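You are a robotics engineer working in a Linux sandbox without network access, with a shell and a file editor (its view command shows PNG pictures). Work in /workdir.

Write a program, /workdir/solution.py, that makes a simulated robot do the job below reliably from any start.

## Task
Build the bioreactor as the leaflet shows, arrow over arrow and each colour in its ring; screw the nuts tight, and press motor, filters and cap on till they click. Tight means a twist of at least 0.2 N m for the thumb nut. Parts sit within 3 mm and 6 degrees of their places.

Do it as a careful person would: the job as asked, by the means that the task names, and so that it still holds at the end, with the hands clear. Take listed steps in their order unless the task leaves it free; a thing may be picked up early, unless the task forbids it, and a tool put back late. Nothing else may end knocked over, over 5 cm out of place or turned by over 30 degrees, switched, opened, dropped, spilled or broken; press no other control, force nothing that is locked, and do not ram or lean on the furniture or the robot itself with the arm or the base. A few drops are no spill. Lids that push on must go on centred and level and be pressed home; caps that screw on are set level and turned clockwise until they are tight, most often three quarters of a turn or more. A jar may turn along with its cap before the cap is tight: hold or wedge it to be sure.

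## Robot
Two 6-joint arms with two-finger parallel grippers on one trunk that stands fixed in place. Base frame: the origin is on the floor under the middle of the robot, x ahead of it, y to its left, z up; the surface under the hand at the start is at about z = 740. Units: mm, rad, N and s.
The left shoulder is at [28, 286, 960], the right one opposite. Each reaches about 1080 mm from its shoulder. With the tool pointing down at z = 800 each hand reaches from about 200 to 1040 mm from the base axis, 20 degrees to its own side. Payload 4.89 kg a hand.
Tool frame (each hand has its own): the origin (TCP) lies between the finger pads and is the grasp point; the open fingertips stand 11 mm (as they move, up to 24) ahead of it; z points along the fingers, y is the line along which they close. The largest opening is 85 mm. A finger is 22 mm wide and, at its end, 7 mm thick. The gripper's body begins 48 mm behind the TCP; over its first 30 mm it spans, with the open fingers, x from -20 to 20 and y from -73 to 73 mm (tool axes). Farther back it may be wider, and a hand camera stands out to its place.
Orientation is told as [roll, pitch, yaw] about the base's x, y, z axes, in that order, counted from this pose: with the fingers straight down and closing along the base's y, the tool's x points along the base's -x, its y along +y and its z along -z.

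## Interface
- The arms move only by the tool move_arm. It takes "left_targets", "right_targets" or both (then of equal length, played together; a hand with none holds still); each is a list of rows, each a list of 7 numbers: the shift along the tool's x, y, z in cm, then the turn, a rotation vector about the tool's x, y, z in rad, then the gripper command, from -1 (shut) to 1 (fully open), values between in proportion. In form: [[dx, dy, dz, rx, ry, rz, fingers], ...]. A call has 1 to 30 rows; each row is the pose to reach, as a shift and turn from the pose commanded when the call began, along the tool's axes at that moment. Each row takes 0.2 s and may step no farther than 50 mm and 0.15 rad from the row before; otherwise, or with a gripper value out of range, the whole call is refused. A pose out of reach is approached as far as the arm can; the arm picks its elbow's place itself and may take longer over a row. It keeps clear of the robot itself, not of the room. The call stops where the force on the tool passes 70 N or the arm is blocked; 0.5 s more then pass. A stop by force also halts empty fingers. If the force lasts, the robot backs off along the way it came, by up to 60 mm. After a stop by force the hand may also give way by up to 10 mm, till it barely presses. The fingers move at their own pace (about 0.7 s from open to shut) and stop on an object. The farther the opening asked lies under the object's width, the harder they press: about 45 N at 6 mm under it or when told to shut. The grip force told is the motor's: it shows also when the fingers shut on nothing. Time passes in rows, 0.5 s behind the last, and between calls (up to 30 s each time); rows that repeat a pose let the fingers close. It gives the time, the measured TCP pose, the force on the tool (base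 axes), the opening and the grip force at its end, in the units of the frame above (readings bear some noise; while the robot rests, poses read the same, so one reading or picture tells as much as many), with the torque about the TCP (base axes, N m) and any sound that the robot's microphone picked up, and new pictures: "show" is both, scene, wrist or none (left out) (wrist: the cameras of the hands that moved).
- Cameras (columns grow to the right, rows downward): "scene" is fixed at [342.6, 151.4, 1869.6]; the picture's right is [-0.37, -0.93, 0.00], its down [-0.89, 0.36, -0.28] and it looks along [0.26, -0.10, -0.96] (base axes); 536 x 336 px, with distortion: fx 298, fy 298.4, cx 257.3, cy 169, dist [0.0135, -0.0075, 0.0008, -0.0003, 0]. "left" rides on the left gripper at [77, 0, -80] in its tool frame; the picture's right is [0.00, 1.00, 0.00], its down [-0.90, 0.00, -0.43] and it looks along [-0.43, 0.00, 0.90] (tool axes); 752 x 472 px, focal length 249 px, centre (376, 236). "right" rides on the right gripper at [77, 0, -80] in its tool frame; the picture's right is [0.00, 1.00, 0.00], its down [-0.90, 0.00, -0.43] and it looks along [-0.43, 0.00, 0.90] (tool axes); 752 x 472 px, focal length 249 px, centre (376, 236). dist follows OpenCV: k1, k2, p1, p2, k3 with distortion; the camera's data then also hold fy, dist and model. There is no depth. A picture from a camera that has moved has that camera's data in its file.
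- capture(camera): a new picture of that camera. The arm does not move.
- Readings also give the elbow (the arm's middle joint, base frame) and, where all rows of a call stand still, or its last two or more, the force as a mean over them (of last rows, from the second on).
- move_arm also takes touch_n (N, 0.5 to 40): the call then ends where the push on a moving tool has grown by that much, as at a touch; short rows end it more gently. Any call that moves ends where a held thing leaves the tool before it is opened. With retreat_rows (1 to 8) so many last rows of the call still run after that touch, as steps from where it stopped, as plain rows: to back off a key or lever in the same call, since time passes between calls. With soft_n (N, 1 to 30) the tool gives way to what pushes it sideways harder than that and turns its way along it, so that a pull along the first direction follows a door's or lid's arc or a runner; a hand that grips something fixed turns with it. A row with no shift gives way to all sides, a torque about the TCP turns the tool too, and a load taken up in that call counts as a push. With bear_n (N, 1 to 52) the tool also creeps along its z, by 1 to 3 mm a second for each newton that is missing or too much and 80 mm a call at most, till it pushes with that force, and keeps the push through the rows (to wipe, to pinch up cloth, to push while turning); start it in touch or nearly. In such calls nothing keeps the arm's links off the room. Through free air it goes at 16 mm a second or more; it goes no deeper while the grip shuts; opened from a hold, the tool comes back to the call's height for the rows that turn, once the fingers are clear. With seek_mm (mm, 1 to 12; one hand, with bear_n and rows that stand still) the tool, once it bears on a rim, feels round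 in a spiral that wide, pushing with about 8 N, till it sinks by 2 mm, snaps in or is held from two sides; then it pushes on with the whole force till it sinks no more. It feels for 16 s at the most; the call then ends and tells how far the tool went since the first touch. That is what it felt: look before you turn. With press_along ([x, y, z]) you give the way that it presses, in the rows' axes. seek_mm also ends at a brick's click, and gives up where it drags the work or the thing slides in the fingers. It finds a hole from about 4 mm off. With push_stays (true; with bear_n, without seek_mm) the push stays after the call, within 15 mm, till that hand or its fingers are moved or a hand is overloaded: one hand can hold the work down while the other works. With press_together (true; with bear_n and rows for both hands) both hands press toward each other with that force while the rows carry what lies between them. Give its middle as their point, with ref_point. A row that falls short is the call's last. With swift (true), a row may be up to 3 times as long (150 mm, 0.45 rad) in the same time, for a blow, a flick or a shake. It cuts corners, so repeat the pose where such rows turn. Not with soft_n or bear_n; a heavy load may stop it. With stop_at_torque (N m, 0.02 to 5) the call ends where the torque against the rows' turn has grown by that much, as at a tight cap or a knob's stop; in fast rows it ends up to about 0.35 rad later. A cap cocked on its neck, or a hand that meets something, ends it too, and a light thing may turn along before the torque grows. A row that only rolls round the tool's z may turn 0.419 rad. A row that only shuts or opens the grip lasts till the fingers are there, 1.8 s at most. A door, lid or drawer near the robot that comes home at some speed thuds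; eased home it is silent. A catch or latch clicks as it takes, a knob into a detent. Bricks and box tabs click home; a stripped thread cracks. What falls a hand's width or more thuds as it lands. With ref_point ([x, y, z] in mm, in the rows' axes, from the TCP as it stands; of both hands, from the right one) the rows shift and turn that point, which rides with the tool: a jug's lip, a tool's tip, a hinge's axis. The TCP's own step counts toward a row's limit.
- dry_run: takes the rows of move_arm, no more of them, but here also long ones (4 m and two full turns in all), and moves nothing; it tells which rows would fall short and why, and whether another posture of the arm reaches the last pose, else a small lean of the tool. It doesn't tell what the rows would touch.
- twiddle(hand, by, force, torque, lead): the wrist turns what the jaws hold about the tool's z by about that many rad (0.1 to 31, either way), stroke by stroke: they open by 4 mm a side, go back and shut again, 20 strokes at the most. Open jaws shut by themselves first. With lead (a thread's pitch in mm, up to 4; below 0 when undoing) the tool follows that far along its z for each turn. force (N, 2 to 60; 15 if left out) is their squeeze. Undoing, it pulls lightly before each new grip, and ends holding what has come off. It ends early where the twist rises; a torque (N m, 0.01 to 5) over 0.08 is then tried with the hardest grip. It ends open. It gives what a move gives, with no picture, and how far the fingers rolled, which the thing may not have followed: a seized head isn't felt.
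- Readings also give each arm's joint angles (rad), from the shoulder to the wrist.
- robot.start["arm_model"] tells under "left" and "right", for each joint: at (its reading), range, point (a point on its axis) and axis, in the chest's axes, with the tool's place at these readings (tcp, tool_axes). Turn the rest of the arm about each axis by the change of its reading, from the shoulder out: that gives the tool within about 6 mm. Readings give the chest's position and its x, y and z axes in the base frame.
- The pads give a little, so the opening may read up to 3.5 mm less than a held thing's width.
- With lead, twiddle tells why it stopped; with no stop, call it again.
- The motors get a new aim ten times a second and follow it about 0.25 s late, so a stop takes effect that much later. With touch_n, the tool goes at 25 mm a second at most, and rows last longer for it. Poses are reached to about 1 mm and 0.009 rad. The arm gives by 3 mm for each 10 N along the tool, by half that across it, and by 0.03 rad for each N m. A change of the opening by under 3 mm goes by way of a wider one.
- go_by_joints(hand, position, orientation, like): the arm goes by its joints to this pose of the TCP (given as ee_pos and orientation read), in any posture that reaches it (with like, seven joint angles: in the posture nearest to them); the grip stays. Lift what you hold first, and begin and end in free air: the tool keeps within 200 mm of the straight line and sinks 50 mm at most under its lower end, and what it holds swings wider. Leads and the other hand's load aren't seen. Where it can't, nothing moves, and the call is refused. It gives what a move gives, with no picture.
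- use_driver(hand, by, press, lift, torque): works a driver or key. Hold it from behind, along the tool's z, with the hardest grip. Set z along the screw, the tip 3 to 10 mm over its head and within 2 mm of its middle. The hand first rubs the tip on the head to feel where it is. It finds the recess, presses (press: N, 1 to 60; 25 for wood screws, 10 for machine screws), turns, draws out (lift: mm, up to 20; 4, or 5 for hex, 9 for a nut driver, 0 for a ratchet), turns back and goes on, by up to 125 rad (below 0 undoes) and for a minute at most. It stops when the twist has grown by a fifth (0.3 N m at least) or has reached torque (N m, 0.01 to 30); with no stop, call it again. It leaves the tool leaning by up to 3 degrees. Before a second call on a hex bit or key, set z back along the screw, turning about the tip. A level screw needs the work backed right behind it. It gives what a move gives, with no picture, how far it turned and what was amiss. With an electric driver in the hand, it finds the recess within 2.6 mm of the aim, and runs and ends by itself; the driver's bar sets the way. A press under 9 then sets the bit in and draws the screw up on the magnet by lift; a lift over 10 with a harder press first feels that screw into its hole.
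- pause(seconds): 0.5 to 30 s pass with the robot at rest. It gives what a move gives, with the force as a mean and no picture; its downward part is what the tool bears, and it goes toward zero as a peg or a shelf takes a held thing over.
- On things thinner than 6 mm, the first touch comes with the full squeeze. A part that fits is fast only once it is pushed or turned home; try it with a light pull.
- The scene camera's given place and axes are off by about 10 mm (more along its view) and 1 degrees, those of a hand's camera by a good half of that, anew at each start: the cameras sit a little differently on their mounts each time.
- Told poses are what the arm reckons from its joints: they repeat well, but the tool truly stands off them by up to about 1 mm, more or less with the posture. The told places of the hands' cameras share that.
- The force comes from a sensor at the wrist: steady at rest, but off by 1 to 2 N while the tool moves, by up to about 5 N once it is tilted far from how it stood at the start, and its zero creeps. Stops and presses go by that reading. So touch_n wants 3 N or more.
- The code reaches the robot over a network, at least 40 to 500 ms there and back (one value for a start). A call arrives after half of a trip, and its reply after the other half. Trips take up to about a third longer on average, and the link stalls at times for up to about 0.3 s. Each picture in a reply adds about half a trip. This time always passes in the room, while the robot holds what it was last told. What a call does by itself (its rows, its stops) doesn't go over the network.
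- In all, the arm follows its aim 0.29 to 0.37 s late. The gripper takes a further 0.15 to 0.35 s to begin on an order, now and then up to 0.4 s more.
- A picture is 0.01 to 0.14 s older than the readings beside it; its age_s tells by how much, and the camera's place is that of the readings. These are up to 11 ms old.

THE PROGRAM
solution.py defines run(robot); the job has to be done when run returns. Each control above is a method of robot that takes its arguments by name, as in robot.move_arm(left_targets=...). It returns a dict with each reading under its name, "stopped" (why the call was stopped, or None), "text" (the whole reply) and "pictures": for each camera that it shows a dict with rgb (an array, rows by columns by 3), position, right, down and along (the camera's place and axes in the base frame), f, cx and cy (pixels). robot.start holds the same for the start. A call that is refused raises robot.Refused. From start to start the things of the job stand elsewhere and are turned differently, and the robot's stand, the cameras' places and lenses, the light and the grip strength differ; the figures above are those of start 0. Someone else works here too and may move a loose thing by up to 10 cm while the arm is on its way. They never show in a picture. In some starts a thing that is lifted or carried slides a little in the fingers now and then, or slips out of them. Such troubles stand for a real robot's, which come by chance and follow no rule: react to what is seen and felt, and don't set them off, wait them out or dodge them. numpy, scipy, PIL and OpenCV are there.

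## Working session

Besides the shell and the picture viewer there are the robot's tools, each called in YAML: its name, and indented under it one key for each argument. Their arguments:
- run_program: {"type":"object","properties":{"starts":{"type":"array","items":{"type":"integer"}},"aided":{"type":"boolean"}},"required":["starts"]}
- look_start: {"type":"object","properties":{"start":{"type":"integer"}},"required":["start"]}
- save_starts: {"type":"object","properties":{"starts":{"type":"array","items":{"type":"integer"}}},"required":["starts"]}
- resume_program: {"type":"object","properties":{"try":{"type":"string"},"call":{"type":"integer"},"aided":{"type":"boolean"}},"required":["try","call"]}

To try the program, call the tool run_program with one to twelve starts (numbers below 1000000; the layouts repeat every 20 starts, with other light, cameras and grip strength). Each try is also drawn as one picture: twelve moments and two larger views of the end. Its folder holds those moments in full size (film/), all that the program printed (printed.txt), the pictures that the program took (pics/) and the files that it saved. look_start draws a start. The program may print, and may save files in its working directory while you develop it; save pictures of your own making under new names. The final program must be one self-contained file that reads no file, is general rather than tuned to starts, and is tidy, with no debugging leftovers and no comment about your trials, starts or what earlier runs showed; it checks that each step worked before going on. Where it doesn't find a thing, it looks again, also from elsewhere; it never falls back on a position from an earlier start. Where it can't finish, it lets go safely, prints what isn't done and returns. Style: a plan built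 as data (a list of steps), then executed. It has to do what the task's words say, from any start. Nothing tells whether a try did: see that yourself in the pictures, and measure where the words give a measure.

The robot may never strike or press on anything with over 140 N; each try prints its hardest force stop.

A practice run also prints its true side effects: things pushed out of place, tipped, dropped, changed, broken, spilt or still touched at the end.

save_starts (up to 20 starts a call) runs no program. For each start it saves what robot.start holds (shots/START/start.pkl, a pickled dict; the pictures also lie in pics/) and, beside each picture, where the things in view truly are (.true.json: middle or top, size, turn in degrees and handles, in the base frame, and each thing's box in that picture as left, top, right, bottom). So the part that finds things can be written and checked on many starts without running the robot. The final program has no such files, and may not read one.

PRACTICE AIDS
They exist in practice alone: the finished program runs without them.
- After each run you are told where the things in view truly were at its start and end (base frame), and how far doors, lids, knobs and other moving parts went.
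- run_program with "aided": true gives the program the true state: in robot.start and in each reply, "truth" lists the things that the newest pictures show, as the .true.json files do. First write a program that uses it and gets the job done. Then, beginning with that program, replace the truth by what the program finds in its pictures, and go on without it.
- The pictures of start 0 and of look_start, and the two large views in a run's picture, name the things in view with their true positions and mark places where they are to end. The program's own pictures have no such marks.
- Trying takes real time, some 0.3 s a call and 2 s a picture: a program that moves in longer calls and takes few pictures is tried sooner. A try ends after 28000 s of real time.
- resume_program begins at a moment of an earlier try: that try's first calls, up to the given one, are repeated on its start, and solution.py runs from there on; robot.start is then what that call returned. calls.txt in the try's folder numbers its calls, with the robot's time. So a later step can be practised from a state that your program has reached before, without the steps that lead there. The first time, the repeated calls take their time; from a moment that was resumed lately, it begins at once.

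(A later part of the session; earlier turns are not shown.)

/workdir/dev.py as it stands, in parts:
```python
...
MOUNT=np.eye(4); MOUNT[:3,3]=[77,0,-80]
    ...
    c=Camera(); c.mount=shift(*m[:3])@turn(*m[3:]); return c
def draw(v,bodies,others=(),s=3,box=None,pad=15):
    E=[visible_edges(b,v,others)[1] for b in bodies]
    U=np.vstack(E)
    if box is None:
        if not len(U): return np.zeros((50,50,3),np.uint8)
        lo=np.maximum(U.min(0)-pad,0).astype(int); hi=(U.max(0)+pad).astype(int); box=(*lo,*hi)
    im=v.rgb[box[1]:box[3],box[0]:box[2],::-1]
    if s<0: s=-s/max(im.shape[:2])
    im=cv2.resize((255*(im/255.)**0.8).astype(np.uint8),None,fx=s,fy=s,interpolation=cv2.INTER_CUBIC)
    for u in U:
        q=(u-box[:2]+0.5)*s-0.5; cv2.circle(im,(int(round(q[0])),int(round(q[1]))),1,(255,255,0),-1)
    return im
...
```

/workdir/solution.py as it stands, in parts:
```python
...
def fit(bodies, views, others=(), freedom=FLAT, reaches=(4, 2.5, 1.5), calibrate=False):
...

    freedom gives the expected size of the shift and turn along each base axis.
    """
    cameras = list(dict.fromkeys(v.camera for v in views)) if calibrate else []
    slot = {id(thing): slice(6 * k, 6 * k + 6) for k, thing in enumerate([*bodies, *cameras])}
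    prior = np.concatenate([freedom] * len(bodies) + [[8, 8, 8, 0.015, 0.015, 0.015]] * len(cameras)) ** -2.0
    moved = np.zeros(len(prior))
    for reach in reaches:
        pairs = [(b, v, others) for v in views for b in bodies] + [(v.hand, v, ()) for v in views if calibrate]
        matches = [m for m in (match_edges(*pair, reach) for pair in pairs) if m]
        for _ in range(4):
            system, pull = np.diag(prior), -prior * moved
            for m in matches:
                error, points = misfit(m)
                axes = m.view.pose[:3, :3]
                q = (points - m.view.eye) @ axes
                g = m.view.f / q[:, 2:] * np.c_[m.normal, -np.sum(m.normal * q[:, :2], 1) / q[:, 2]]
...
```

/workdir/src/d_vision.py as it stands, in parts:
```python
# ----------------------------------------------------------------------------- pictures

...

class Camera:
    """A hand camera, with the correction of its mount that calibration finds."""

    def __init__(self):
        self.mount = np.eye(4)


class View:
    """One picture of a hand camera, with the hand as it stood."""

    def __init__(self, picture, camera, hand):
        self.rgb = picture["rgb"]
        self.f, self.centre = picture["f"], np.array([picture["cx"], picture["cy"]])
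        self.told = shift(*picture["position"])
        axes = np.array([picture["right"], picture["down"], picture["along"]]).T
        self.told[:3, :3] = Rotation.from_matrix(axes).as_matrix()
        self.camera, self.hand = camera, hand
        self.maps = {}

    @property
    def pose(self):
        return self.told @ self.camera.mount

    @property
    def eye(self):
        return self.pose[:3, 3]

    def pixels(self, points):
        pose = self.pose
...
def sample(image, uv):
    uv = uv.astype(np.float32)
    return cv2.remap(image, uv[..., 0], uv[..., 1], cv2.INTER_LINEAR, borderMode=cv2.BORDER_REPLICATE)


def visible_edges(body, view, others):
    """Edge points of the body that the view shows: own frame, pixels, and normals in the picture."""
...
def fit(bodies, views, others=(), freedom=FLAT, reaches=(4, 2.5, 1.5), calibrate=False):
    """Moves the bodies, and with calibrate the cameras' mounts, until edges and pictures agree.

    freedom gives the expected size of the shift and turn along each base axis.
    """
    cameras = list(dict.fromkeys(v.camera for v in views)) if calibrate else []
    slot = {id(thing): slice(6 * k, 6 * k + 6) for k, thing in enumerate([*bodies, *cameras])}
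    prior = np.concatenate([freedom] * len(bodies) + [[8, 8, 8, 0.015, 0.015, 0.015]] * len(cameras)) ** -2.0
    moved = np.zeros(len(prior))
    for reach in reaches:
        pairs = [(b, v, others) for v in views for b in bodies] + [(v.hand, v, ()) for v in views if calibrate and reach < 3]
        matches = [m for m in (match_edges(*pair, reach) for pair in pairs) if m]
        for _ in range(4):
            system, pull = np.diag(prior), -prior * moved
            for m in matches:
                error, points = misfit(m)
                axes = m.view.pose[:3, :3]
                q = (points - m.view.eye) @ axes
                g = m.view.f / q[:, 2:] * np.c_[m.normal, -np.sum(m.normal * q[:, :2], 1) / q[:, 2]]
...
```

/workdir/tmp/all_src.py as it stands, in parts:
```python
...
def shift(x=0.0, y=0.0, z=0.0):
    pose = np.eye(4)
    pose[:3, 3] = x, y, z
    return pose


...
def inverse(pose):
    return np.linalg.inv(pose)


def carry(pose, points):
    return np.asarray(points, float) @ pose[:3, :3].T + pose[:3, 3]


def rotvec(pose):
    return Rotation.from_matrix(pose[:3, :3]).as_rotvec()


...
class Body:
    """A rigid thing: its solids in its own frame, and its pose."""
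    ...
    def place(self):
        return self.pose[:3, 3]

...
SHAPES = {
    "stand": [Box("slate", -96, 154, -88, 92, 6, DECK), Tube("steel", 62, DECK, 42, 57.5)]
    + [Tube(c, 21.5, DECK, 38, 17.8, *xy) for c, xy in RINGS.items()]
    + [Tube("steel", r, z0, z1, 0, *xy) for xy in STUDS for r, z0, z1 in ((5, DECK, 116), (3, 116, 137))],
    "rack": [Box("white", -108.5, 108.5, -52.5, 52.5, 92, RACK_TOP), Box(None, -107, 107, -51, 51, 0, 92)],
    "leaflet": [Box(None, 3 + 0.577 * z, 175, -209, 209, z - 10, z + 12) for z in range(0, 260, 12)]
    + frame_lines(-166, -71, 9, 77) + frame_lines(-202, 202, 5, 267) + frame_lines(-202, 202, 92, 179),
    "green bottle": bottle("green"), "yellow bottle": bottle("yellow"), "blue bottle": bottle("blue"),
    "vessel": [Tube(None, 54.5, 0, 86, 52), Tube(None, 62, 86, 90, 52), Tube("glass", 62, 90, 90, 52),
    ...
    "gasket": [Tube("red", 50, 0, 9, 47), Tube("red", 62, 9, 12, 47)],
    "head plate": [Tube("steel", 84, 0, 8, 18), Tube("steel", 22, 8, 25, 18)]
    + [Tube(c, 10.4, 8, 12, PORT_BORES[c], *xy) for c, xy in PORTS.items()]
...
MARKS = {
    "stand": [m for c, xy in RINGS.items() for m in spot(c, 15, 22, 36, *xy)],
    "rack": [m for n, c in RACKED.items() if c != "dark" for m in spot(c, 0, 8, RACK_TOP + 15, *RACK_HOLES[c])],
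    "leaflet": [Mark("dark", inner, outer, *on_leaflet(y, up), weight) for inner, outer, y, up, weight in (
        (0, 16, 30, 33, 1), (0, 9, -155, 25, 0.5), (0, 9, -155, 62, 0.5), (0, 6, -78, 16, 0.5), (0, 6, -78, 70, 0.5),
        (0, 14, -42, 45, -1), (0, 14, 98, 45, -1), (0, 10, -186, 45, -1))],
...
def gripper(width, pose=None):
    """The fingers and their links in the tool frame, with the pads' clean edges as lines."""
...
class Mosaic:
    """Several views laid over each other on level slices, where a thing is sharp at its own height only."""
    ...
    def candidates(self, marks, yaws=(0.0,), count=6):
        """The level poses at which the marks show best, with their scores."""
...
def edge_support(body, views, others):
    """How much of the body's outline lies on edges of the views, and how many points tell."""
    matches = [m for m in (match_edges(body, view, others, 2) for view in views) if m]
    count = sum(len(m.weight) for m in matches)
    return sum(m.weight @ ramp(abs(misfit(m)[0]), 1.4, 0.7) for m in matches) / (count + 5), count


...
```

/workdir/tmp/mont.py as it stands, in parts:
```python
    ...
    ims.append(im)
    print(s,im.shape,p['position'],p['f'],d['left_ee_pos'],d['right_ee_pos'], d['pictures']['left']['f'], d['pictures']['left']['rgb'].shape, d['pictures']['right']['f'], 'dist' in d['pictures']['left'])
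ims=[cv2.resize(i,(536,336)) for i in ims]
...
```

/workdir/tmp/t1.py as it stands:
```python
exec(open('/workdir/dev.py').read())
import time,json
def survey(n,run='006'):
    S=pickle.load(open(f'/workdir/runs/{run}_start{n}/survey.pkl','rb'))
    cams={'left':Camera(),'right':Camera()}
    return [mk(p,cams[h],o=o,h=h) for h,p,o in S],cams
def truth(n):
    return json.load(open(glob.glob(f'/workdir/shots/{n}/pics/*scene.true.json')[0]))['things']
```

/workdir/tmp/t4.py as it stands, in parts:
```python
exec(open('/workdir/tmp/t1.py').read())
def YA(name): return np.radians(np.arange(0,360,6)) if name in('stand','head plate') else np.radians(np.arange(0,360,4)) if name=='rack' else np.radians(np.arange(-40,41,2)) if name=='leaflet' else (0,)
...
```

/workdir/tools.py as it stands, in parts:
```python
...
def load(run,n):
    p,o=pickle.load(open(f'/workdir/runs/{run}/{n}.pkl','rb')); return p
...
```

View /workdir/tmp/m.png

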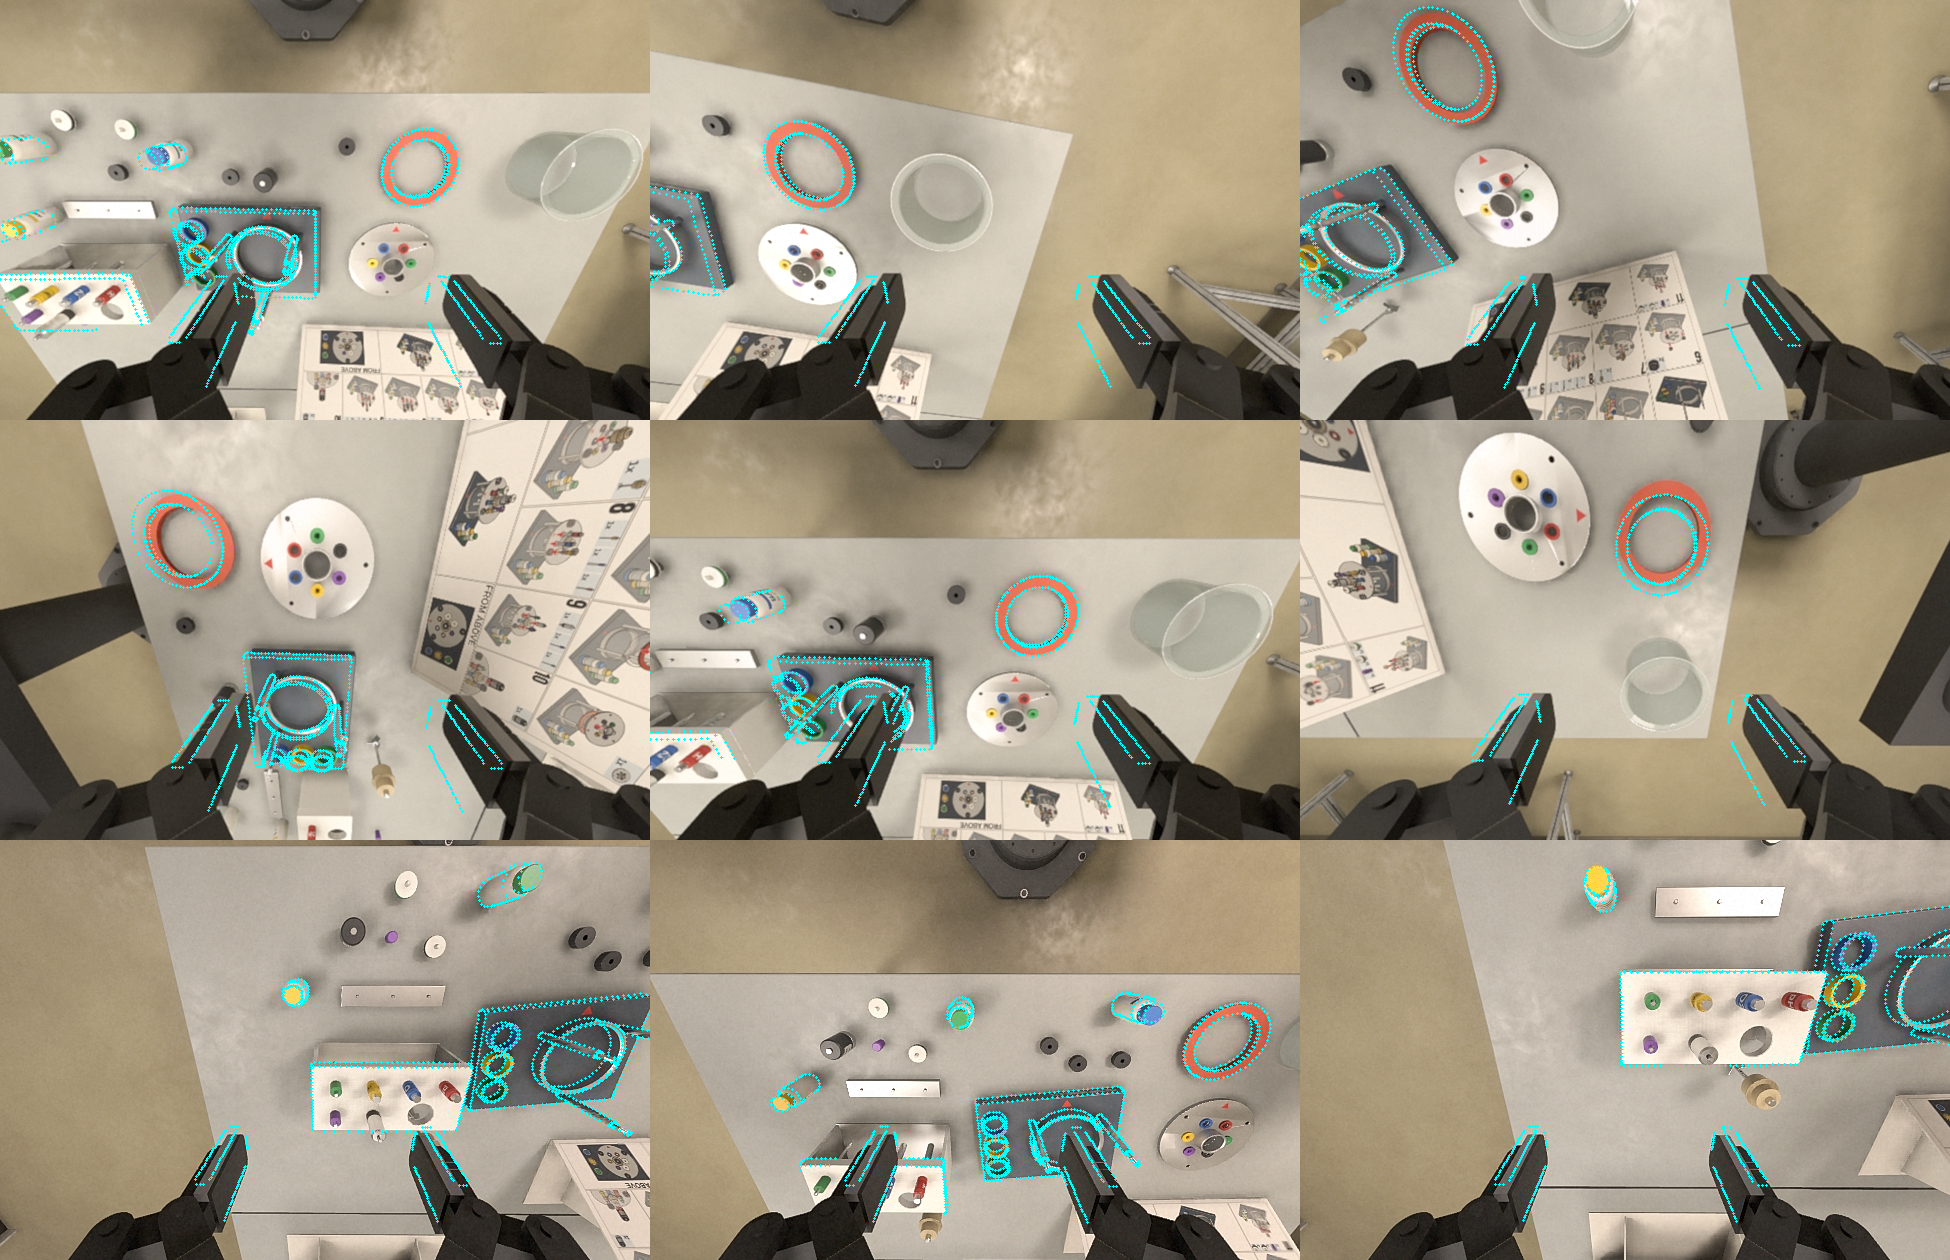

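```bash
cd /workdir; python3 - <<'EOF'
p='src/d_vision.py'; s=open(p).read()
s=s.replace("[(v.hand, v, ()) for v in views if calibrate and reach < 3]","[(v.hand, v, ()) for v in views if calibrate]")
s+='''def align_on_fingers(views):
    """A first correction of one camera's mount, from where its open fingers show in all of its views."""
    view = views[0]
    mean = np.mean([np.sqrt(v.rgb.mean(2, dtype=np.float32)) for v in views], 0)
    slopes = np.dstack(np.gradient(cv2.GaussianBlur(mean, (0, 0), 2.0))[::-1])
    own, _, normal = visible_edges(view.hand, view, ())
    points = carry(inverse(view.told) @ view.hand.pose, own)
    offsets = np.mgrid[-22:23:1.5, -22:23:1.5, -22:23:1.5].reshape(3, -1).T
    q = points - offsets[:, None]
    across = np.sum(sample(slopes, view.centre + view.f * q[..., :2] / q[..., 2:]) * normal, 2)
    view.camera.mount = shift(*offsets[np.sqrt(abs(across)).sum(1).argmax()])


'''
open(p,'w').write(s)
EOF
cat > tmp/t3.py <<'EOF'
exec(open('/workdir/tmp/t1.py').read())
NM={'bioreactor stand':'stand','base bottle':'blue bottle','antifoam bottle':'yellow bottle','glucose bottle':'green bottle','culture vessel':'vessel','vessel gasket':'gasket','head plate':'head plate','stirrer shaft':'stirrer','thumb nut':'nut 1'}
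def YA(name): return np.radians(np.arange(0,360,6)) if name in('stand','head plate') else np.radians(np.arange(0,360,4)) if name=='rack' else np.radians(np.arange(-40,41,2)) if name=='leaflet' else (0,)
for n in map(int,sys.argv[1:]):
    V,cams=survey(n); t=time.time()
    for c in cams.values(): align_on_fingers([v for v in V if v.camera is c])
    print('\n',n,'fing',round(time.time()-t,1),[c.mount[:3,3] for c in cams.values()])
    M=Mosaic(V); tr={}
    for q in truth(n): tr.setdefault(NM.get(q['name']),[]).append(q['centre'][:2]+[q['yaw']])
    B=[]
    for name in ('stand','gasket','rack','head plate','green bottle','yellow bottle','blue bottle'):
        C=M.candidates(MARKS[name],YA(name),2); B.append(Body(name,SHAPES[name],C[0][1]))
        print(name,' '.join(f"{s:.2f}" for s,p in C),end='; ')
    print()
    t=time.time()
    for r in ((6,4,3,2,1.5),):
        fit(B,V,B,reaches=r,calibrate=True); print('cal',round(time.time()-t,1),[np.r_[c.mount[:3,3],rotvec(c.mount)*1000] for c in cams.values()])
    print([ (b.name[:5],b.place[:2]-tr.get(b.name,[[0,0]])[0][:2],round(edge_support(b,V,B)[0],2)) for b in B])
    print('fingers',np.array([edge_support(v.hand,[v],())[0] for v in V]))
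    pickle.dump({h:c.mount for h,c in cams.items()},open(f'/workdir/tmp/mount{n}.pkl','wb'))
EOF
python3 tmp/t3.py 0 1 2 3 4 5 6 7 8 9 | sed 's/array//g; s/np.float64//g'
```

```text
 0 fing 0.6 [([ 2. , -2.5,  5. ]), ([-1. ,  0.5, -2.5])]
stand 0.42 0.30; gasket 0.81 0.06; rack 0.57 0.15; head plate 0.45 0.14; green bottle 0.80 0.18; yellow bottle 0.61 0.16; blue bottle 0.84 0.22; 
cal 1.0 [([  1.46,  -4.25,   6.04, -12.16,   4.54,  -6.87]), ([-1.26,  1.45, -2.91,  4.61,  3.64,  6.09])]
[('stand', ([-28.13,  -8.44]), (0.76)), ('gaske', ([ 0.98, -0.33]), (0.9)), ('rack', ([ 786.54, -314.75]), (0.58)), ('head ', ([ 1.06, -0.75]), (0.78)), ('green', ([-1.13, -0.17]), (0.73)), ('yello', ([ 0.28, -0.89]), (0.75)), ('blue ', ([ 0.01, -1.04]), (0.75))]
fingers [0.82 0.95 0.96 0.86 0.28 0.1  0.05 0.03 0.94 0.94 0.93 0.46 0.24]

 1 fing 0.6 [([ 8. ,  3.5, -2.5]), ([-4. ,  0.5,  3.5])]
stand 0.47 0.34; gasket 0.87 0.06; rack 0.52 0.14; head plate 0.61 0.17; green bottle 0.74 0.26; yellow bottle 0.68 0.27; blue bottle 0.70 0.26; 
cal 1.0 [([ 7.14,  3.89, -3.69, -0.74,  5.13, -2.06]), ([ -5.47,   0.49,   3.47,   0.66,   3.59, -18.63])]
[('stand', ([-2.95, 31.13]), (0.74)), ('gaske', ([-1.57, -0.15]), (0.82)), ('rack', ([ 886.64, -242.39]), (0.72)), ('head ', ([-2.12,  0.31]), (0.68)), ('green', ([-0.19,  0.87]), (0.74)), ('yello', ([0.37, 0.85]), (0.75)), ('blue ', ([-0.03, -0.02]), (0.71))]
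fingers [0.92 0.79 0.24 0.91 0.77 0.11 0.06 0.34 0.95 0.51 0.8  0.1  0.46]

 2 fing 0.6 [([-1., -4.,  8.]), ([ -1. ,  -7. , -14.5])]
stand 0.66 0.38; gasket 0.84 0.08; rack 0.55 0.15; head plate 0.55 0.13; green bottle 0.78 0.16; yellow bottle 0.78 0.13; blue bottle 0.87 0.15; 
cal 1.0 [([-1.98, -2.35,  6.86,  8.49,  9.83,  2.33]), ([ -1.32,  -6.38, -14.06,   7.04,  -1.22,  -3.01])]
[('stand', ([-4.34, 29.5 ]), (0.78)), ('gaske', ([0.24, 0.7 ]), (0.88)), ('rack', ([ 766.81, -329.56]), (0.75)), ('head ', ([0.31, 1.13]), (0.73)), ('green', ([0.73, 0.13]), (0.74)), ('yello', ([ 1.12, -0.07]), (0.8)), ('blue ', ([-0.18,  0.17]), (0.75))]
fingers [0.8  0.93 0.8  0.93 0.81 0.09 0.22 0.09 0.97 0.78 0.89 0.18 0.46]

 3 fing 0.6 [([ 5.,  2., -1.]), ([2. , 6.5, 2. ])]
stand 0.61 0.39; gasket 0.90 0.06; rack 0.55 0.15; head plate 0.59 0.16; green bottle 0.75 0.25; yellow bottle 0.63 0.19; blue bottle 0.88 0.21; 
cal 1.0 [([ 3.38,  1.3 , -0.4 , -1.9 ,  7.94, -5.14]), ([ 0.77,  6.29,  2.69, -0.95,  4.6 , -8.  ])]
[('stand', ([-6.75, 29.94]), (0.76)), ('gaske', ([-1.68, -0.17]), (0.84)), ('rack', ([ 846.22, -346.8 ]), (0.77)), ('head ', ([-2.12, -0.6 ]), (0.71)), ('green', ([0.29, 0.78]), (0.68)), ('yello', ([-0.7 ,  0.64]), (0.77)), ('blue ', ([-0.78,  1.4 ]), (0.73))]
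fingers [0.92 0.87 0.56 0.95 0.89 0.36 0.06 0.16 0.93 0.86 0.83 0.11 0.11]

 4 fing 0.6 [([3.5, 3.5, 2. ]), ([ -5.5,  -2.5, -13. ])]
stand 0.48 0.32; gasket 0.82 0.06; rack 0.48 0.16; head plate 0.50 0.14; green bottle 0.85 0.18; yellow bottle 0.71 0.20; blue bottle 0.81 0.20; 
cal 1.0 [([ 1.27,  2.47,  0.97, -3.26, 14.35,  4.51]), ([ -4.32,  -1.81, -13.2 ,   2.92,  -3.97,   3.83])]
[('stand', ([-29.44,   2.24]), (0.74)), ('gaske', ([ 0.25, -0.09]), (0.93)), ('rack', ([ 815.81, -229.07]), (0.75)), ('head ', ([-0.54, -0.05]), (0.71)), ('green', ([-0.11,  0.51]), (0.69)), ('yello', ([-0.07,  0.18]), (0.74)), ('blue ', ([ 0.11, -0.11]), (0.74))]
fingers [0.85 0.92 0.93 0.88 0.92 0.63 0.41 0.16 0.96 0.62 0.95 0.52 0.06]

 5 fing 0.6 [([-11.5,   6.5,   5. ]), ([ 0.5, -4. , -1. ])]
stand 0.45 0.26; gasket 0.89 0.10; rack 0.50 0.12; head plate 0.50 0.15; green bottle 0.80 0.14; yellow bottle 0.25 0.13; blue bottle 0.82 0.18; 
cal 1.0 [([-10.85,   6.49,   3.28,  -1.75,  -4.74,  -3.98]), ([-0.06, -3.95, -0.66, -3.79,  5.81, -0.67])]
[('stand', ([-0.82, 30.2 ]), (0.76)), ('gaske', ([0.43, 2.01]), (0.89)), ('rack', ([ 758.86, -336.34]), (0.8)), ('head ', ([0.4 , 1.45]), (0.72)), ('green', ([0.27, 0.55]), (0.77)), ('yello', ([0.6 , 0.39]), (0.79)), ('blue ', ([ 0.64, -0.27]), (0.75))]
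fingers [0.74 0.96 0.76 0.89 0.5  0.34 0.16 0.21 0.96 0.77 0.95 0.16 0.04]

 6 fing 0.6 [([ 3.5, -1. , -2.5]), ([ -2.5,   5. , -11.5])]
stand 0.47 0.28; gasket 0.88 0.12; rack 0.48 0.14; head plate 0.62 0.17; green bottle 0.81 0.11; yellow bottle 0.68 0.14; blue bottle 0.81 0.23; 
cal 1.0 [([ 2.67, -0.82, -4.02,  2.06,  0.07, -5.  ]), ([ -5.61,   4.45, -10.06,  -2.87,  15.36,  -8.53])]
[('stand', ([ 2.14, 30.94]), (0.74)), ('gaske', ([-0.38,  0.95]), (0.86)), ('rack', ([ 666.11, -279.23]), (0.74)), ('head ', ([-0.55,  0.91]), (0.72)), ('green', ([0.55, 0.58]), (0.69)), ('yello', ([1.04, 0.53]), (0.65)), ('blue ', ([-0.14,  0.42]), (0.73))]
fingers [0.81 0.95 0.81 0.93 0.78 0.1  0.37 0.03 0.96 0.79 0.96 0.04 0.15]

 7 fing 0.6 [([3.5, 0.5, 2. ]), ([ 8.,  5., -4.])]
stand 0.55 0.40; gasket 0.93 0.07; rack 0.52 0.14; head plate 0.70 0.17; green bottle 0.76 0.26; yellow bottle 0.67 0.18; blue bottle 0.80 0.22; 
cal 1.0 [([2.41, 0.91, 2.38, 2.69, 4.27, 0.16]), ([ 7.86,  4.95, -3.13,  7.47, -2.54,  0.65])]
[('stand', ([-2.9, 29.1]), (0.75)), ('gaske', ([ 0.7 , -0.75]), (0.9)), ('rack', ([ 875.7 , -286.87]), (0.54)), ('head ', ([ 0.58, -0.94]), (0.75)), ('green', ([ 0.09, -0.87]), (0.64)), ('yello', ([-0.21, -0.94]), (0.68)), ('blue ', ([-0.04, -0.97]), (0.66))]
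fingers [0.91 0.78 0.33 0.94 0.94 0.11 0.06 0.11 0.94 0.88 0.95 0.24 0.24]

 8 fing 0.6 [([2., 8., 2.]), ([-1. ,  5. , -2.5])]
stand 0.61 0.33; gasket 0.85 0.06; rack 0.48 0.22; head plate 0.56 0.15; green bottle 0.76 0.21; yellow bottle 0.71 0.20; blue bottle 0.83 0.24; 
cal 1.0 [([ 2.39,  8.46,  1.18,  2.58, -3.77, -8.9 ]), ([-0.15,  5.18, -2.56,  5.5 , -3.27,  0.93])]
[('stand', ([-2.48, 29.75]), (0.77)), ('gaske', ([-0.29, -0.5 ]), (0.89)), ('rack', ([ 815.17, -279.51]), (0.78)), ('head ', ([-1.05, -0.39]), (0.73)), ('green', ([-0.86,  0.12]), (0.71)), ('yello', ([-0.21, -0.04]), (0.69)), ('blue ', ([-0.73,  0.61]), (0.68))]
fingers [0.88 0.89 0.9  0.88 0.71 0.47 0.34 0.37 0.83 0.93 0.74 0.09 0.46]

 9 fing 0.6 [([  0.5,   0.5, -13. ]), ([3.5, 5. , 5. ])]
stand 0.53 0.41; gasket 0.91 0.06; rack 0.49 0.14; head plate 0.58 0.16; green bottle 0.71 0.16; yellow bottle 0.79 0.12; blue bottle 0.84 0.24; 
cal 1.0 [([  0.41,  -0.15, -13.54,  -4.05,   1.29,   8.72]), ([ 2.2 ,  4.41,  5.23, -9.36,  8.66, -6.12])]
[('stand', ([-26.49, -12.8 ]), (0.76)), ('gaske', ([ 1.71, -0.36]), (0.9)), ('rack', ([ 704.54, -239.14]), (0.59)), ('head ', ([ 1.29, -0.4 ]), (0.75)), ('green', ([ 0.21, -0.44]), (0.7)), ('yello', ([0.72, 0.07]), (0.75)), ('blue ', ([ 0.3 , -0.32]), (0.7))]
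fingers [0.97 0.95 0.93 0.66 0.91 0.44 0.06 0.48 0.96 0.88 0.97 0.09 0.31]
```

```bash
cd /workdir; cat > tmp/t5.py <<'EOF'
exec(open('/workdir/tmp/t1.py').read())
for n in (0,7):
  S=pickle.load(open(f'/workdir/runs/006_start{n}/survey.pkl','rb'))
  V,cams=survey(n)
  for v,(h,p,o) in zip(V,S):
    T=inverse(v.hand.pose)@v.told
    print(h,o[h+'_orientation'],T[:3,3],rotvec(inverse(MOUNT)@T)*1000,o[h+'_gripper_width'],p.get('age_s'),list(p.keys()) if v is V[0] else '')
EOF
python3 tmp/t5.py
```

```text
left [0.0, 0.0, 0.0] [ 76.    0.  -80.8] [-0.46 -0.85  0.06] 85.3 0.032 ['position', 'right', 'down', 'along', 'f', 'cx', 'cy', 'age_s', 'rgb']
right [0.0, 0.0, 0.0] [ 77.4  -0.9 -80.3] [0.21 0.02 0.17] 85.3 0.031 
left [-0.003, 0.003, 0.171] [ 75.67  -0.41 -80.87] [ 0.14 -0.75 -0.97] 85.3 0.027 
right [0.0, 0.0, 0.0] [ 77.2  -1.1 -80.3] [ 0.57 -0.   -0.21] 85.3 0.026 
left [-0.002, 0.0, -0.351] [ 75.84   0.18 -80.8 ] [ 0.58 -0.14  0.29] 85.3 0.03 
right [-0.002, -0.002, 1.398] [ 77.92   0.52 -80.16] [-0.87  0.27  0.33] 85.3 0.029 
right [-0.002, 0.0, 2.616] [ 76.95   0.76 -80.2 ] [-0.71  0.97  0.05] 85.3 0.046 
left [-0.003, 0.0, -1.569] [ 76.5   1.  -80.7] [ 0.26 -0.24  0.43] 85.3 0.03 
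right [0.0, -0.003, 0.0] [ 77.66  -0.8  -80.33] [-0.64 -0.3   0.67] 85.3 0.029 
left [0.004, -0.004, 0.0] [ 75.88  -0.28 -81.11] [ 0.09 -1.49  0.5 ] 85.3 0.023 
right [0.002, -0.001, -0.262] [ 77.21  -0.79 -80.18] [-0.93 -1.25  0.05] 85.3 0.056 
left [0.0, 0.005, 1.569] [ 77.3   -1.14 -80.81] [-0.58  0.88  0.03] 85.3 0.036 
right [-0.005, 0.0, -1.571] [ 76.2   -0.72 -80.4 ] [-1.11 -0.26  0.46] 85.3 0.035 
left [0.0, 0.0, 0.0] [ 75.8  -0.3 -80.7] [-0.68 -0.73 -0.28] 85.1 0.026 ['position', 'right', 'down', 'along', 'f', 'cx', 'cy', 'age_s', 'rgb']
right [0.0, 0.002, 0.0] [ 77.96  -0.6  -80.04] [-1.66 -0.78  0.15] 85.1 0.043 
left [0.0, 0.002, 0.173] [ 76.14  -0.83 -80.55] [-1.02 -1.26 -0.21] 85.1 0.036 
right [0.0, 0.002, 0.0] [ 77.56  -0.5  -80.25] [-1.66 -1.01  0.08] 85.1 0.02 
left [0.002, 0.0, -0.351] [ 76.11  -0.23 -80.4 ] [-0.55 -0.41 -1.16] 85.1 0.022 
right [0.002, 0.0, 1.393] [ 77.56   0.35 -80.4 ] [ 0.92 -0.16  0.74] 85.1 0.039 
right [0.0, -0.004, 2.613] [ 76.56   0.96 -80.61] [1.13 0.29 1.27] 85.1 0.016 
left [-0.002, 0.002, -1.572] [ 76.56   0.75 -80.65] [-1.07  0.71  1.3 ] 85.1 0.036 
right [0.002, -0.002, -0.002] [ 77.44  -0.59 -80.46] [-0.2  -0.19  0.09] 85.1 0.02 
left [0.0, -0.004, -0.003] [ 76.08  -0.43 -80.7 ] [-0.26 -1.16 -0.2 ] 85.1 0.022 
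right [0.002, -0.005, -0.258] [ 77.38  -0.61 -80.29] [-0.22 -1.45 -0.32] 85.1 0.039 
left [0.0, 0.003, 1.569] [ 77.44  -0.94 -80.47] [0.88 0.29 0.53] 85.1 0.031 
right [0.002, 0.002, -1.571] [ 76.36  -0.95 -80.55] [-1.47  0.04 -0.5 ] 85.1 0.015 
```

```bash
cd /workdir; python3 - <<'EOF'
import pickle,numpy as np
for n in range(20):
    s=pickle.load(open(f'shots/{n}/start.pkl','rb'))
    print(n,[(h,p['f'],p['cx'],p['cy'],p['rgb'].shape[:2],'dist' in p) for h,p in s['pictures'].items() if h!='scene'], s['left_ee_pos'], s['right_ee_pos'])
print([k for k in s])
p='src/d_vision.py'; s=open(p).read()
a=s.index('class Camera:'); b=s.index('    @property\n    def eye')
s=s[:a]+'''class Camera:
    """A hand camera: its pose in the tool frame, first as told and then as calibration finds it."""

    def __init__(self, picture, tool):
        told = shift(*picture["position"])
        told[:3, :3] = Rotation.from_matrix(np.array([picture[k] for k in ("right", "down", "along")]).T).as_matrix()
        self.mount = inverse(tool) @ told


class View:
    """One picture of a hand camera, with the hand as it stood."""

    def __init__(self, picture, camera, hand):
        self.rgb = picture["rgb"]
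        self.f, self.centre = picture["f"], np.array([picture["cx"], picture["cy"]])
        self.camera, self.hand = camera, hand
        self.maps = {}

    @property
    def pose(self):
        return self.hand.pose @ self.camera.mount

'''+s[b:]
s=s.replace("points = carry(inverse(view.told) @ view.hand.pose, own)","points = carry(inverse(view.camera.mount), own)")
s=s.replace("view.camera.mount = shift(*offsets","view.camera.mount = view.camera.mount @ shift(*offsets")
open(p,'w').write(s)
s=open('dev.py').read()
a=s.index('def mk('); b=s.index('def draw')
s=s[:a]+'''def hand_pose(o,h):
    T=shift(*o[h+'_ee_pos']); T[:3,:3]=Rotation.from_euler('xyz',o[h+'_orientation']).as_matrix()@np.diag([-1.,1,-1]); return T
def mk(p,cam,o,h): return View(p,cam,gripper(o[h+'_gripper_width'],hand_pose(o,h)))
def dm(c):
    T=inverse(MOUNT)@c.mount; return np.r_[T[:3,3],1000*rotvec(T)]
'''+s[b:]
open('dev.py','w').write(s)
s=open('tmp/t1.py').read()
s=s.replace("cams={'left':Camera(),'right':Camera()}","cams={h:Camera(p,hand_pose(o,h)) for h,p,o in S[:2]}")
open('tmp/t1.py','w').write(s)
s=open('tmp/t3.py').read()
s=s.replace("[c.mount[:3,3] for c in cams.values()]","[dm(c)[:3] for c in cams.values()]").replace("np.r_[c.mount[:3,3],rotvec(c.mount)*1000]","dm(c)")
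open('tmp/t3.py','w').write(s)
EOF
python3 tmp/t3.py 0 1 2 3 4 5 6 7 8 9 | sed 's/array//g; s/np.float64//g' | grep -v '^stand'
```

```text
0 [('right', 248.9, 376.0, 236.0, (472, 752), False), ('left', 248.9, 376.0, 236.0, (472, 752), False)] [534.7, 169.4, 1048.1] [616.0, -280.8, 1060.9]
1 [('right', 248.9, 376.0, 236.0, (472, 752), False), ('left', 248.9, 376.0, 236.0, (472, 752), False)] [517.5, 214.8, 1132.4] [532.3, -176.5, 1131.6]
2 [('right', 248.9, 376.0, 236.0, (472, 752), False), ('left', 248.9, 376.0, 236.0, (472, 752), False)] [553.3, 89.2, 1030.2] [672.3, -416.2, 1064.4]
3 [('right', 248.9, 376.0, 236.0, (472, 752), False), ('left', 248.9, 376.0, 236.0, (472, 752), False)] [550.8, 104.3, 1134.8] [601.6, -311.8, 1109.5]
4 [('right', 248.9, 376.0, 236.0, (472, 752), False), ('left', 248.9, 376.0, 236.0, (472, 752), False)] [571.8, 186.5, 1112.6] [522.6, -202.8, 1123.8]
5 [('right', 248.9, 376.0, 236.0, (472, 752), False), ('left', 248.9, 376.0, 236.0, (472, 752), False)] [553.3, 88.4, 1090.7] [627.6, -405.7, 1094.7]
6 [('right', 248.9, 376.0, 236.0, (472, 752), False), ('left', 248.9, 376.0, 236.0, (472, 752), False)] [547.8, 119.7, 1069.9] [624.7, -354.9, 1118.4]
7 [('right', 248.9, 376.0, 236.0, (472, 752), False), ('left', 248.9, 376.0, 236.0, (472, 752), False)] [538.7, 154.1, 1117.9] [500.6, -252.6, 1120.4]
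8 [('right', 248.9, 376.0, 236.0, (472, 752), False), ('left', 248.9, 376.0, 236.0, (472, 752), False)] [533.1, 172.9, 1128.1] [503.7, -246.0, 1122.2]
9 [('right', 248.9, 376.0, 236.0, (472, 752), False), ('left', 248.9, 376.0, 236.0, (472, 752), False)] [641.4, 368.5, 1054.3] [533.8, -170.5, 1105.9]
10 [('right', 248.9, 376.0, 236.0, (472, 752), False), ('left', 248.9, 376.0, 236.0, (472, 752), False)] [557.5, 57.4, 1047.6] [698.0, -407.7, 1031.8]
11 [('right', 248.9, 376.0, 236.0, (472, 752), False), ('left', 248.9, 376.0, 236.0, (472, 752), False)] [568.4, 203.3, 1114.8] [558.3, -291.9, 1060.4]
12 [('right', 248.9, 376.0, 236.0, (472, 752), False), ('left', 248.9, 376.0, 236.0, (472, 752), False)] [548.1, 116.4, 1029.2] [577.6, -415.2, 1110.8]
13 [('right', 248.9, 376.0, 236.0, (472, 752), False), ('left', 248.9, 376.0, 236.0, (472, 752), False)] [473.6, 25.8, 1135.2] [469.2, -383.0, 1052.9]
14 [('right', 248.9, 376.0, 236.0, (472, 752), False), ('left', 248.9, 376.0, 236.0, (472, 752), False)] [651.7, 315.9, 1040.0] [605.0, -266.5, 1107.5]
15 [('right', 248.9, 376.0, 236.0, (472, 752), False), ('left', 248.9, 376.0, 236.0, (472, 752), False)] [578.3, 285.4, 1121.8] [534.7, -167.8, 1060.8]
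16 [('right', 248.9, 376.0, 236.0, (472, 752), False), ('left', 248.9, 376.0, 236.0, (472, 752), False)] [569.9, 181.2, 1136.2] [560.5, -284.9, 1094.2]
17 [('right', 248.9, 376.0, 236.0, (472, 752), False), ('left', 248.9, 376.0, 236.0, (472, 752), False)] [545.7, 128.6, 1137.6] [512.7, -302.8, 1109.0]
18 [('right', 248.9, 376.0, 236.0, (472, 752), False), ('left', 248.9, 376.0, 236.0, (472, 752), False)] [631.6, 208.2, 1050.9] [542.0, -325.4, 1070.6]
19 [('right', 248.9, 376.0, 236.0, (472, 752), False), ('left', 248.9, 376.0, 236.0, (472, 752), False)] [501.4, 250.8, 1110.2] [618.4, -306.3, 1037.6]
['stopped', 'text', 'time', 'left_ee_pos', 'left_orientation', 'left_force', 'left_torque', 'left_gripper_width', 'left_grip_force', 'left_joint angles', 'left_elbow', 'right_ee_pos', 'right_orientation', 'right_force', 'right_torque', 'right_gripper_width', 'right_grip_force', 'right_joint angles', 'right_elbow', 'chest position', 'chest axes', 'pictures', 'arm_model']

 0 fing 0.6 [([ 2.  , -1.25,  4.71]), ([-1.9 ,  0.27, -2.94])]
cal 0.9 [([ 1.05, -2.6 ,  5.79, -9.42,  5.16, -6.48]), ([-2.49,  1.19, -3.13,  4.58,  5.59,  4.95])]
[('stand', ([-28.68,  -7.84]), (0.78)), ('gaske', ([0.23, 0.09]), (0.9)), ('rack', ([ 786.19, -314.93]), (0.68)), ('head ', ([ 0.14, -0.46]), (0.79)), ('green', ([-0.49,  0.48]), (0.76)), ('yello', ([ 0.34, -0.27]), (0.79)), ('blue ', ([-0.2 , -0.18]), (0.81))]
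fingers [0.97 0.95 0.97 0.88 0.96 0.97 0.93 0.97 0.97 0.96 0.95 0.98 0.96]

 1 fing 0.5 [([ 7.8 ,  3.02, -3.84]), ([-2.79,  0.68,  3.36])]
cal 0.9 [([ 7.24,  3.2 , -4.47, -4.  ,  3.8 ,  0.17]), ([ -4.12,   1.26,   2.8 ,   1.47,   0.64, -20.1 ])]
[('stand', ([-3.31, 29.95]), (0.78)), ('gaske', ([-0.25, -0.46]), (0.91)), ('rack', ([ 887.08, -244.12]), (0.72)), ('head ', ([-0.04, -0.14]), (0.75)), ('green', ([ 0.06, -0.24]), (0.76)), ('yello', ([ 0.01, -0.38]), (0.76)), ('blue ', ([ 0.17, -0.74]), (0.74))]
fingers [0.93 0.94 0.97 0.92 0.97 0.97 0.94 0.97 0.96 0.96 0.96 0.97 0.95]

 2 fing 0.6 [([-0.6 , -4.09,  7.07]), ([ -0.71,  -5.98, -13.88])]
cal 0.9 [([-1.35, -3.15,  7.02,  5.97,  8.29,  1.39]), ([ -0.73,  -5.35, -13.58,   8.28,  -2.09,  -2.61])]
[('stand', ([-4.87, 29.07]), (0.79)), ('gaske', ([0.21, 0.01]), (0.9)), ('rack', ([ 765.98, -329.94]), (0.75)), ('head ', ([-0.08,  0.22]), (0.72)), ('green', ([0.  , 0.22]), (0.73)), ('yello', ([-0.08, -0.2 ]), (0.79)), ('blue ', ([-0.25, -0.1 ]), (0.74))]
fingers [0.95 0.95 0.97 0.93 0.96 0.97 0.94 0.97 0.96 0.96 0.96 0.96 0.94]

 3 fing 0.5 [([ 4.45,  1.89, -2.16]), ([2.93, 6.76, 1.47])]
cal 0.9 [([ 2.71,  0.6 , -0.89, -4.68,  9.  , -4.17]), ([ 1.78,  5.93,  2.71, -3.24,  3.77, -8.47])]
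[('stand', ([-5.7, 29.6]), (0.79)), ('gaske', ([-0.36,  0.56]), (0.89)), ('rack', ([ 847.2 , -347.44]), (0.76)), ('head ', ([-0.78, -0.09]), (0.74)), ('green', ([1.03, 0.33]), (0.71)), ('yello', ([0.22, 0.06]), (0.79)), ('blue ', ([0.54, 0.56]), (0.74))]
fingers [0.96 0.91 0.97 0.94 0.96 0.92 0.96 0.97 0.96 0.96 0.96 0.97 0.94]

 4 fing 0.6 [([2.55, 3.59, 1.59]), ([ -5.25,  -2.73, -13.06])]
cal 1.0 [([ 0.41,  2.61,  0.76, -4.1 , 15.74,  5.24]), ([ -4.  ,  -2.24, -13.43,   1.01,  -3.45,   2.61])]
[('stand', ([-29.46,   2.05]), (0.72)), ('gaske', ([0.43, 0.02]), (0.94)), ('rack', ([ 815.93, -229.74]), (0.78)), ('head ', ([-0.48, -0.07]), (0.7)), ('green', ([ 0.52, -0.26]), (0.72)), ('yello', ([ 0.44, -0.57]), (0.74)), ('blue ', ([ 0.5 , -0.71]), (0.74))]
fingers [0.92 0.92 0.97 0.9  0.97 0.97 0.97 0.94 0.96 0.94 0.96 0.96 0.93]

 5 fing 0.7 [([-10.8 ,   7.24,   4.6 ]), ([ 0.2 , -3.15, -0.93])]
cal 1.0 [([-9.65,  6.58,  4.44, -1.36, -6.91, -4.7 ]), ([-0.3 , -2.9 , -0.61, -2.2 ,  6.36,  0.27])]
[('stand', ([-1.34, 29.87]), (0.77)), ('gaske', ([0.12, 0.34]), (0.92)), ('rack', ([ 758.4 , -336.59]), (0.78)), ('head ', ([-0.47, -0.23]), (0.69)), ('green', ([-0.26,  0.18]), (0.77)), ('yello', ([-0.03,  0.09]), (0.79)), ('blue ', ([ 0.18, -0.35]), (0.76))]
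fingers [0.95 0.96 0.95 0.88 0.96 0.97 0.95 0.94 0.97 0.96 0.96 0.96 0.94]

 6 fing 0.6 [([ 4.3 , -1.43, -3.7 ]), ([ -2.11,   5.98, -11.25])]
cal 0.9 [([ 3.74, -2.1 , -3.82, -1.49, -3.15, -5.15]), ([ -4.67,   5.55, -10.14,  -2.2 ,  12.7 ,  -6.67])]
[('stand', ([ 2.6 , 30.24]), (0.75)), ('gaske', ([ 0.76, -0.03]), (0.91)), ('rack', ([ 665.74, -280.04]), (0.71)), ('head ', ([ 0.08, -0.32]), (0.7)), ('green', ([0.29, 0.37]), (0.71)), ('yello', ([0.81, 0.33]), (0.7)), ('blue ', ([-0.04,  0.15]), (0.75))]
fingers [0.96 0.96 0.97 0.93 0.96 0.94 0.92 0.93 0.96 0.95 0.96 0.97 0.97]

 7 fing 0.6 [([3.2 , 1.88, 1.89]), ([ 7.4 ,  4.15, -4.45])]
cal 0.9 [([2.07, 2.36, 2.31, 5.02, 4.34, 0.57]), ([ 7.06,  4.7 , -3.61,  8.03, -1.61, -0.69])]
[('stand', ([-3.9 , 29.76]), (0.77)), ('gaske', ([-0.34,  0.02]), (0.89)), ('rack', ([ 874.9 , -287.01]), (0.68)), ('head ', ([-0.68, -0.23]), (0.74)), ('green', ([-0.48, -0.26]), (0.72)), ('yello', ([-0.19, -0.15]), (0.71)), ('blue ', ([-0.37, -0.16]), (0.73))]
fingers [0.96 0.91 0.96 0.94 0.97 0.96 0.94 0.95 0.95 0.94 0.96 0.97 0.93]

 8 fing 0.6 [([1.3 , 7.09, 1.34]), ([-0.3 ,  5.04, -2.82])]
cal 1.0 [([ 1.97,  7.23,  0.87,  0.37, -4.32, -7.78]), ([ 0.64,  5.34, -3.17,  4.92, -4.05,  1.55])]
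[('stand', ([-2.21, 29.54]), (0.78)), ('gaske', ([ 0.41, -0.32]), (0.91)), ('rack', ([ 815.3 , -279.98]), (0.76)), ('head ', ([-0.39, -0.43]), (0.72)), ('green', ([-0.54, -0.68]), (0.72)), ('yello', ([-0.09, -0.52]), (0.71)), ('blue ', ([-0.64,  0.12]), (0.71))]
fingers [0.95 0.9  0.97 0.89 0.95 0.96 0.93 0.97 0.96 0.95 0.96 0.96 0.94]

 9 fing 0.6 [([  0.7 ,   1.06, -13.06]), ([2.56, 5.24, 4.69])]
cal 1.0 [([  0.64,   0.81, -13.51,  -1.93,   1.35,   6.64]), ([ 1.23,  4.64,  4.9 , -8.77,  9.97, -9.42])]
[('stand', ([-27.44, -12.89]), (0.75)), ('gaske', ([ 0.41, -0.68]), (0.89)), ('rack', ([ 702.98, -238.08]), (0.7)), ('head ', ([-0.2 , -0.67]), (0.74)), ('green', ([-0.63,  0.03]), (0.71)), ('yello', ([-0.18,  0.19]), (0.76)), ('blue ', ([-0.38, -0.23]), (0.71))]
fingers [0.96 0.96 0.96 0.93 0.95 0.96 0.97 0.96 0.96 0.95 0.97 0.96 0.95]
```

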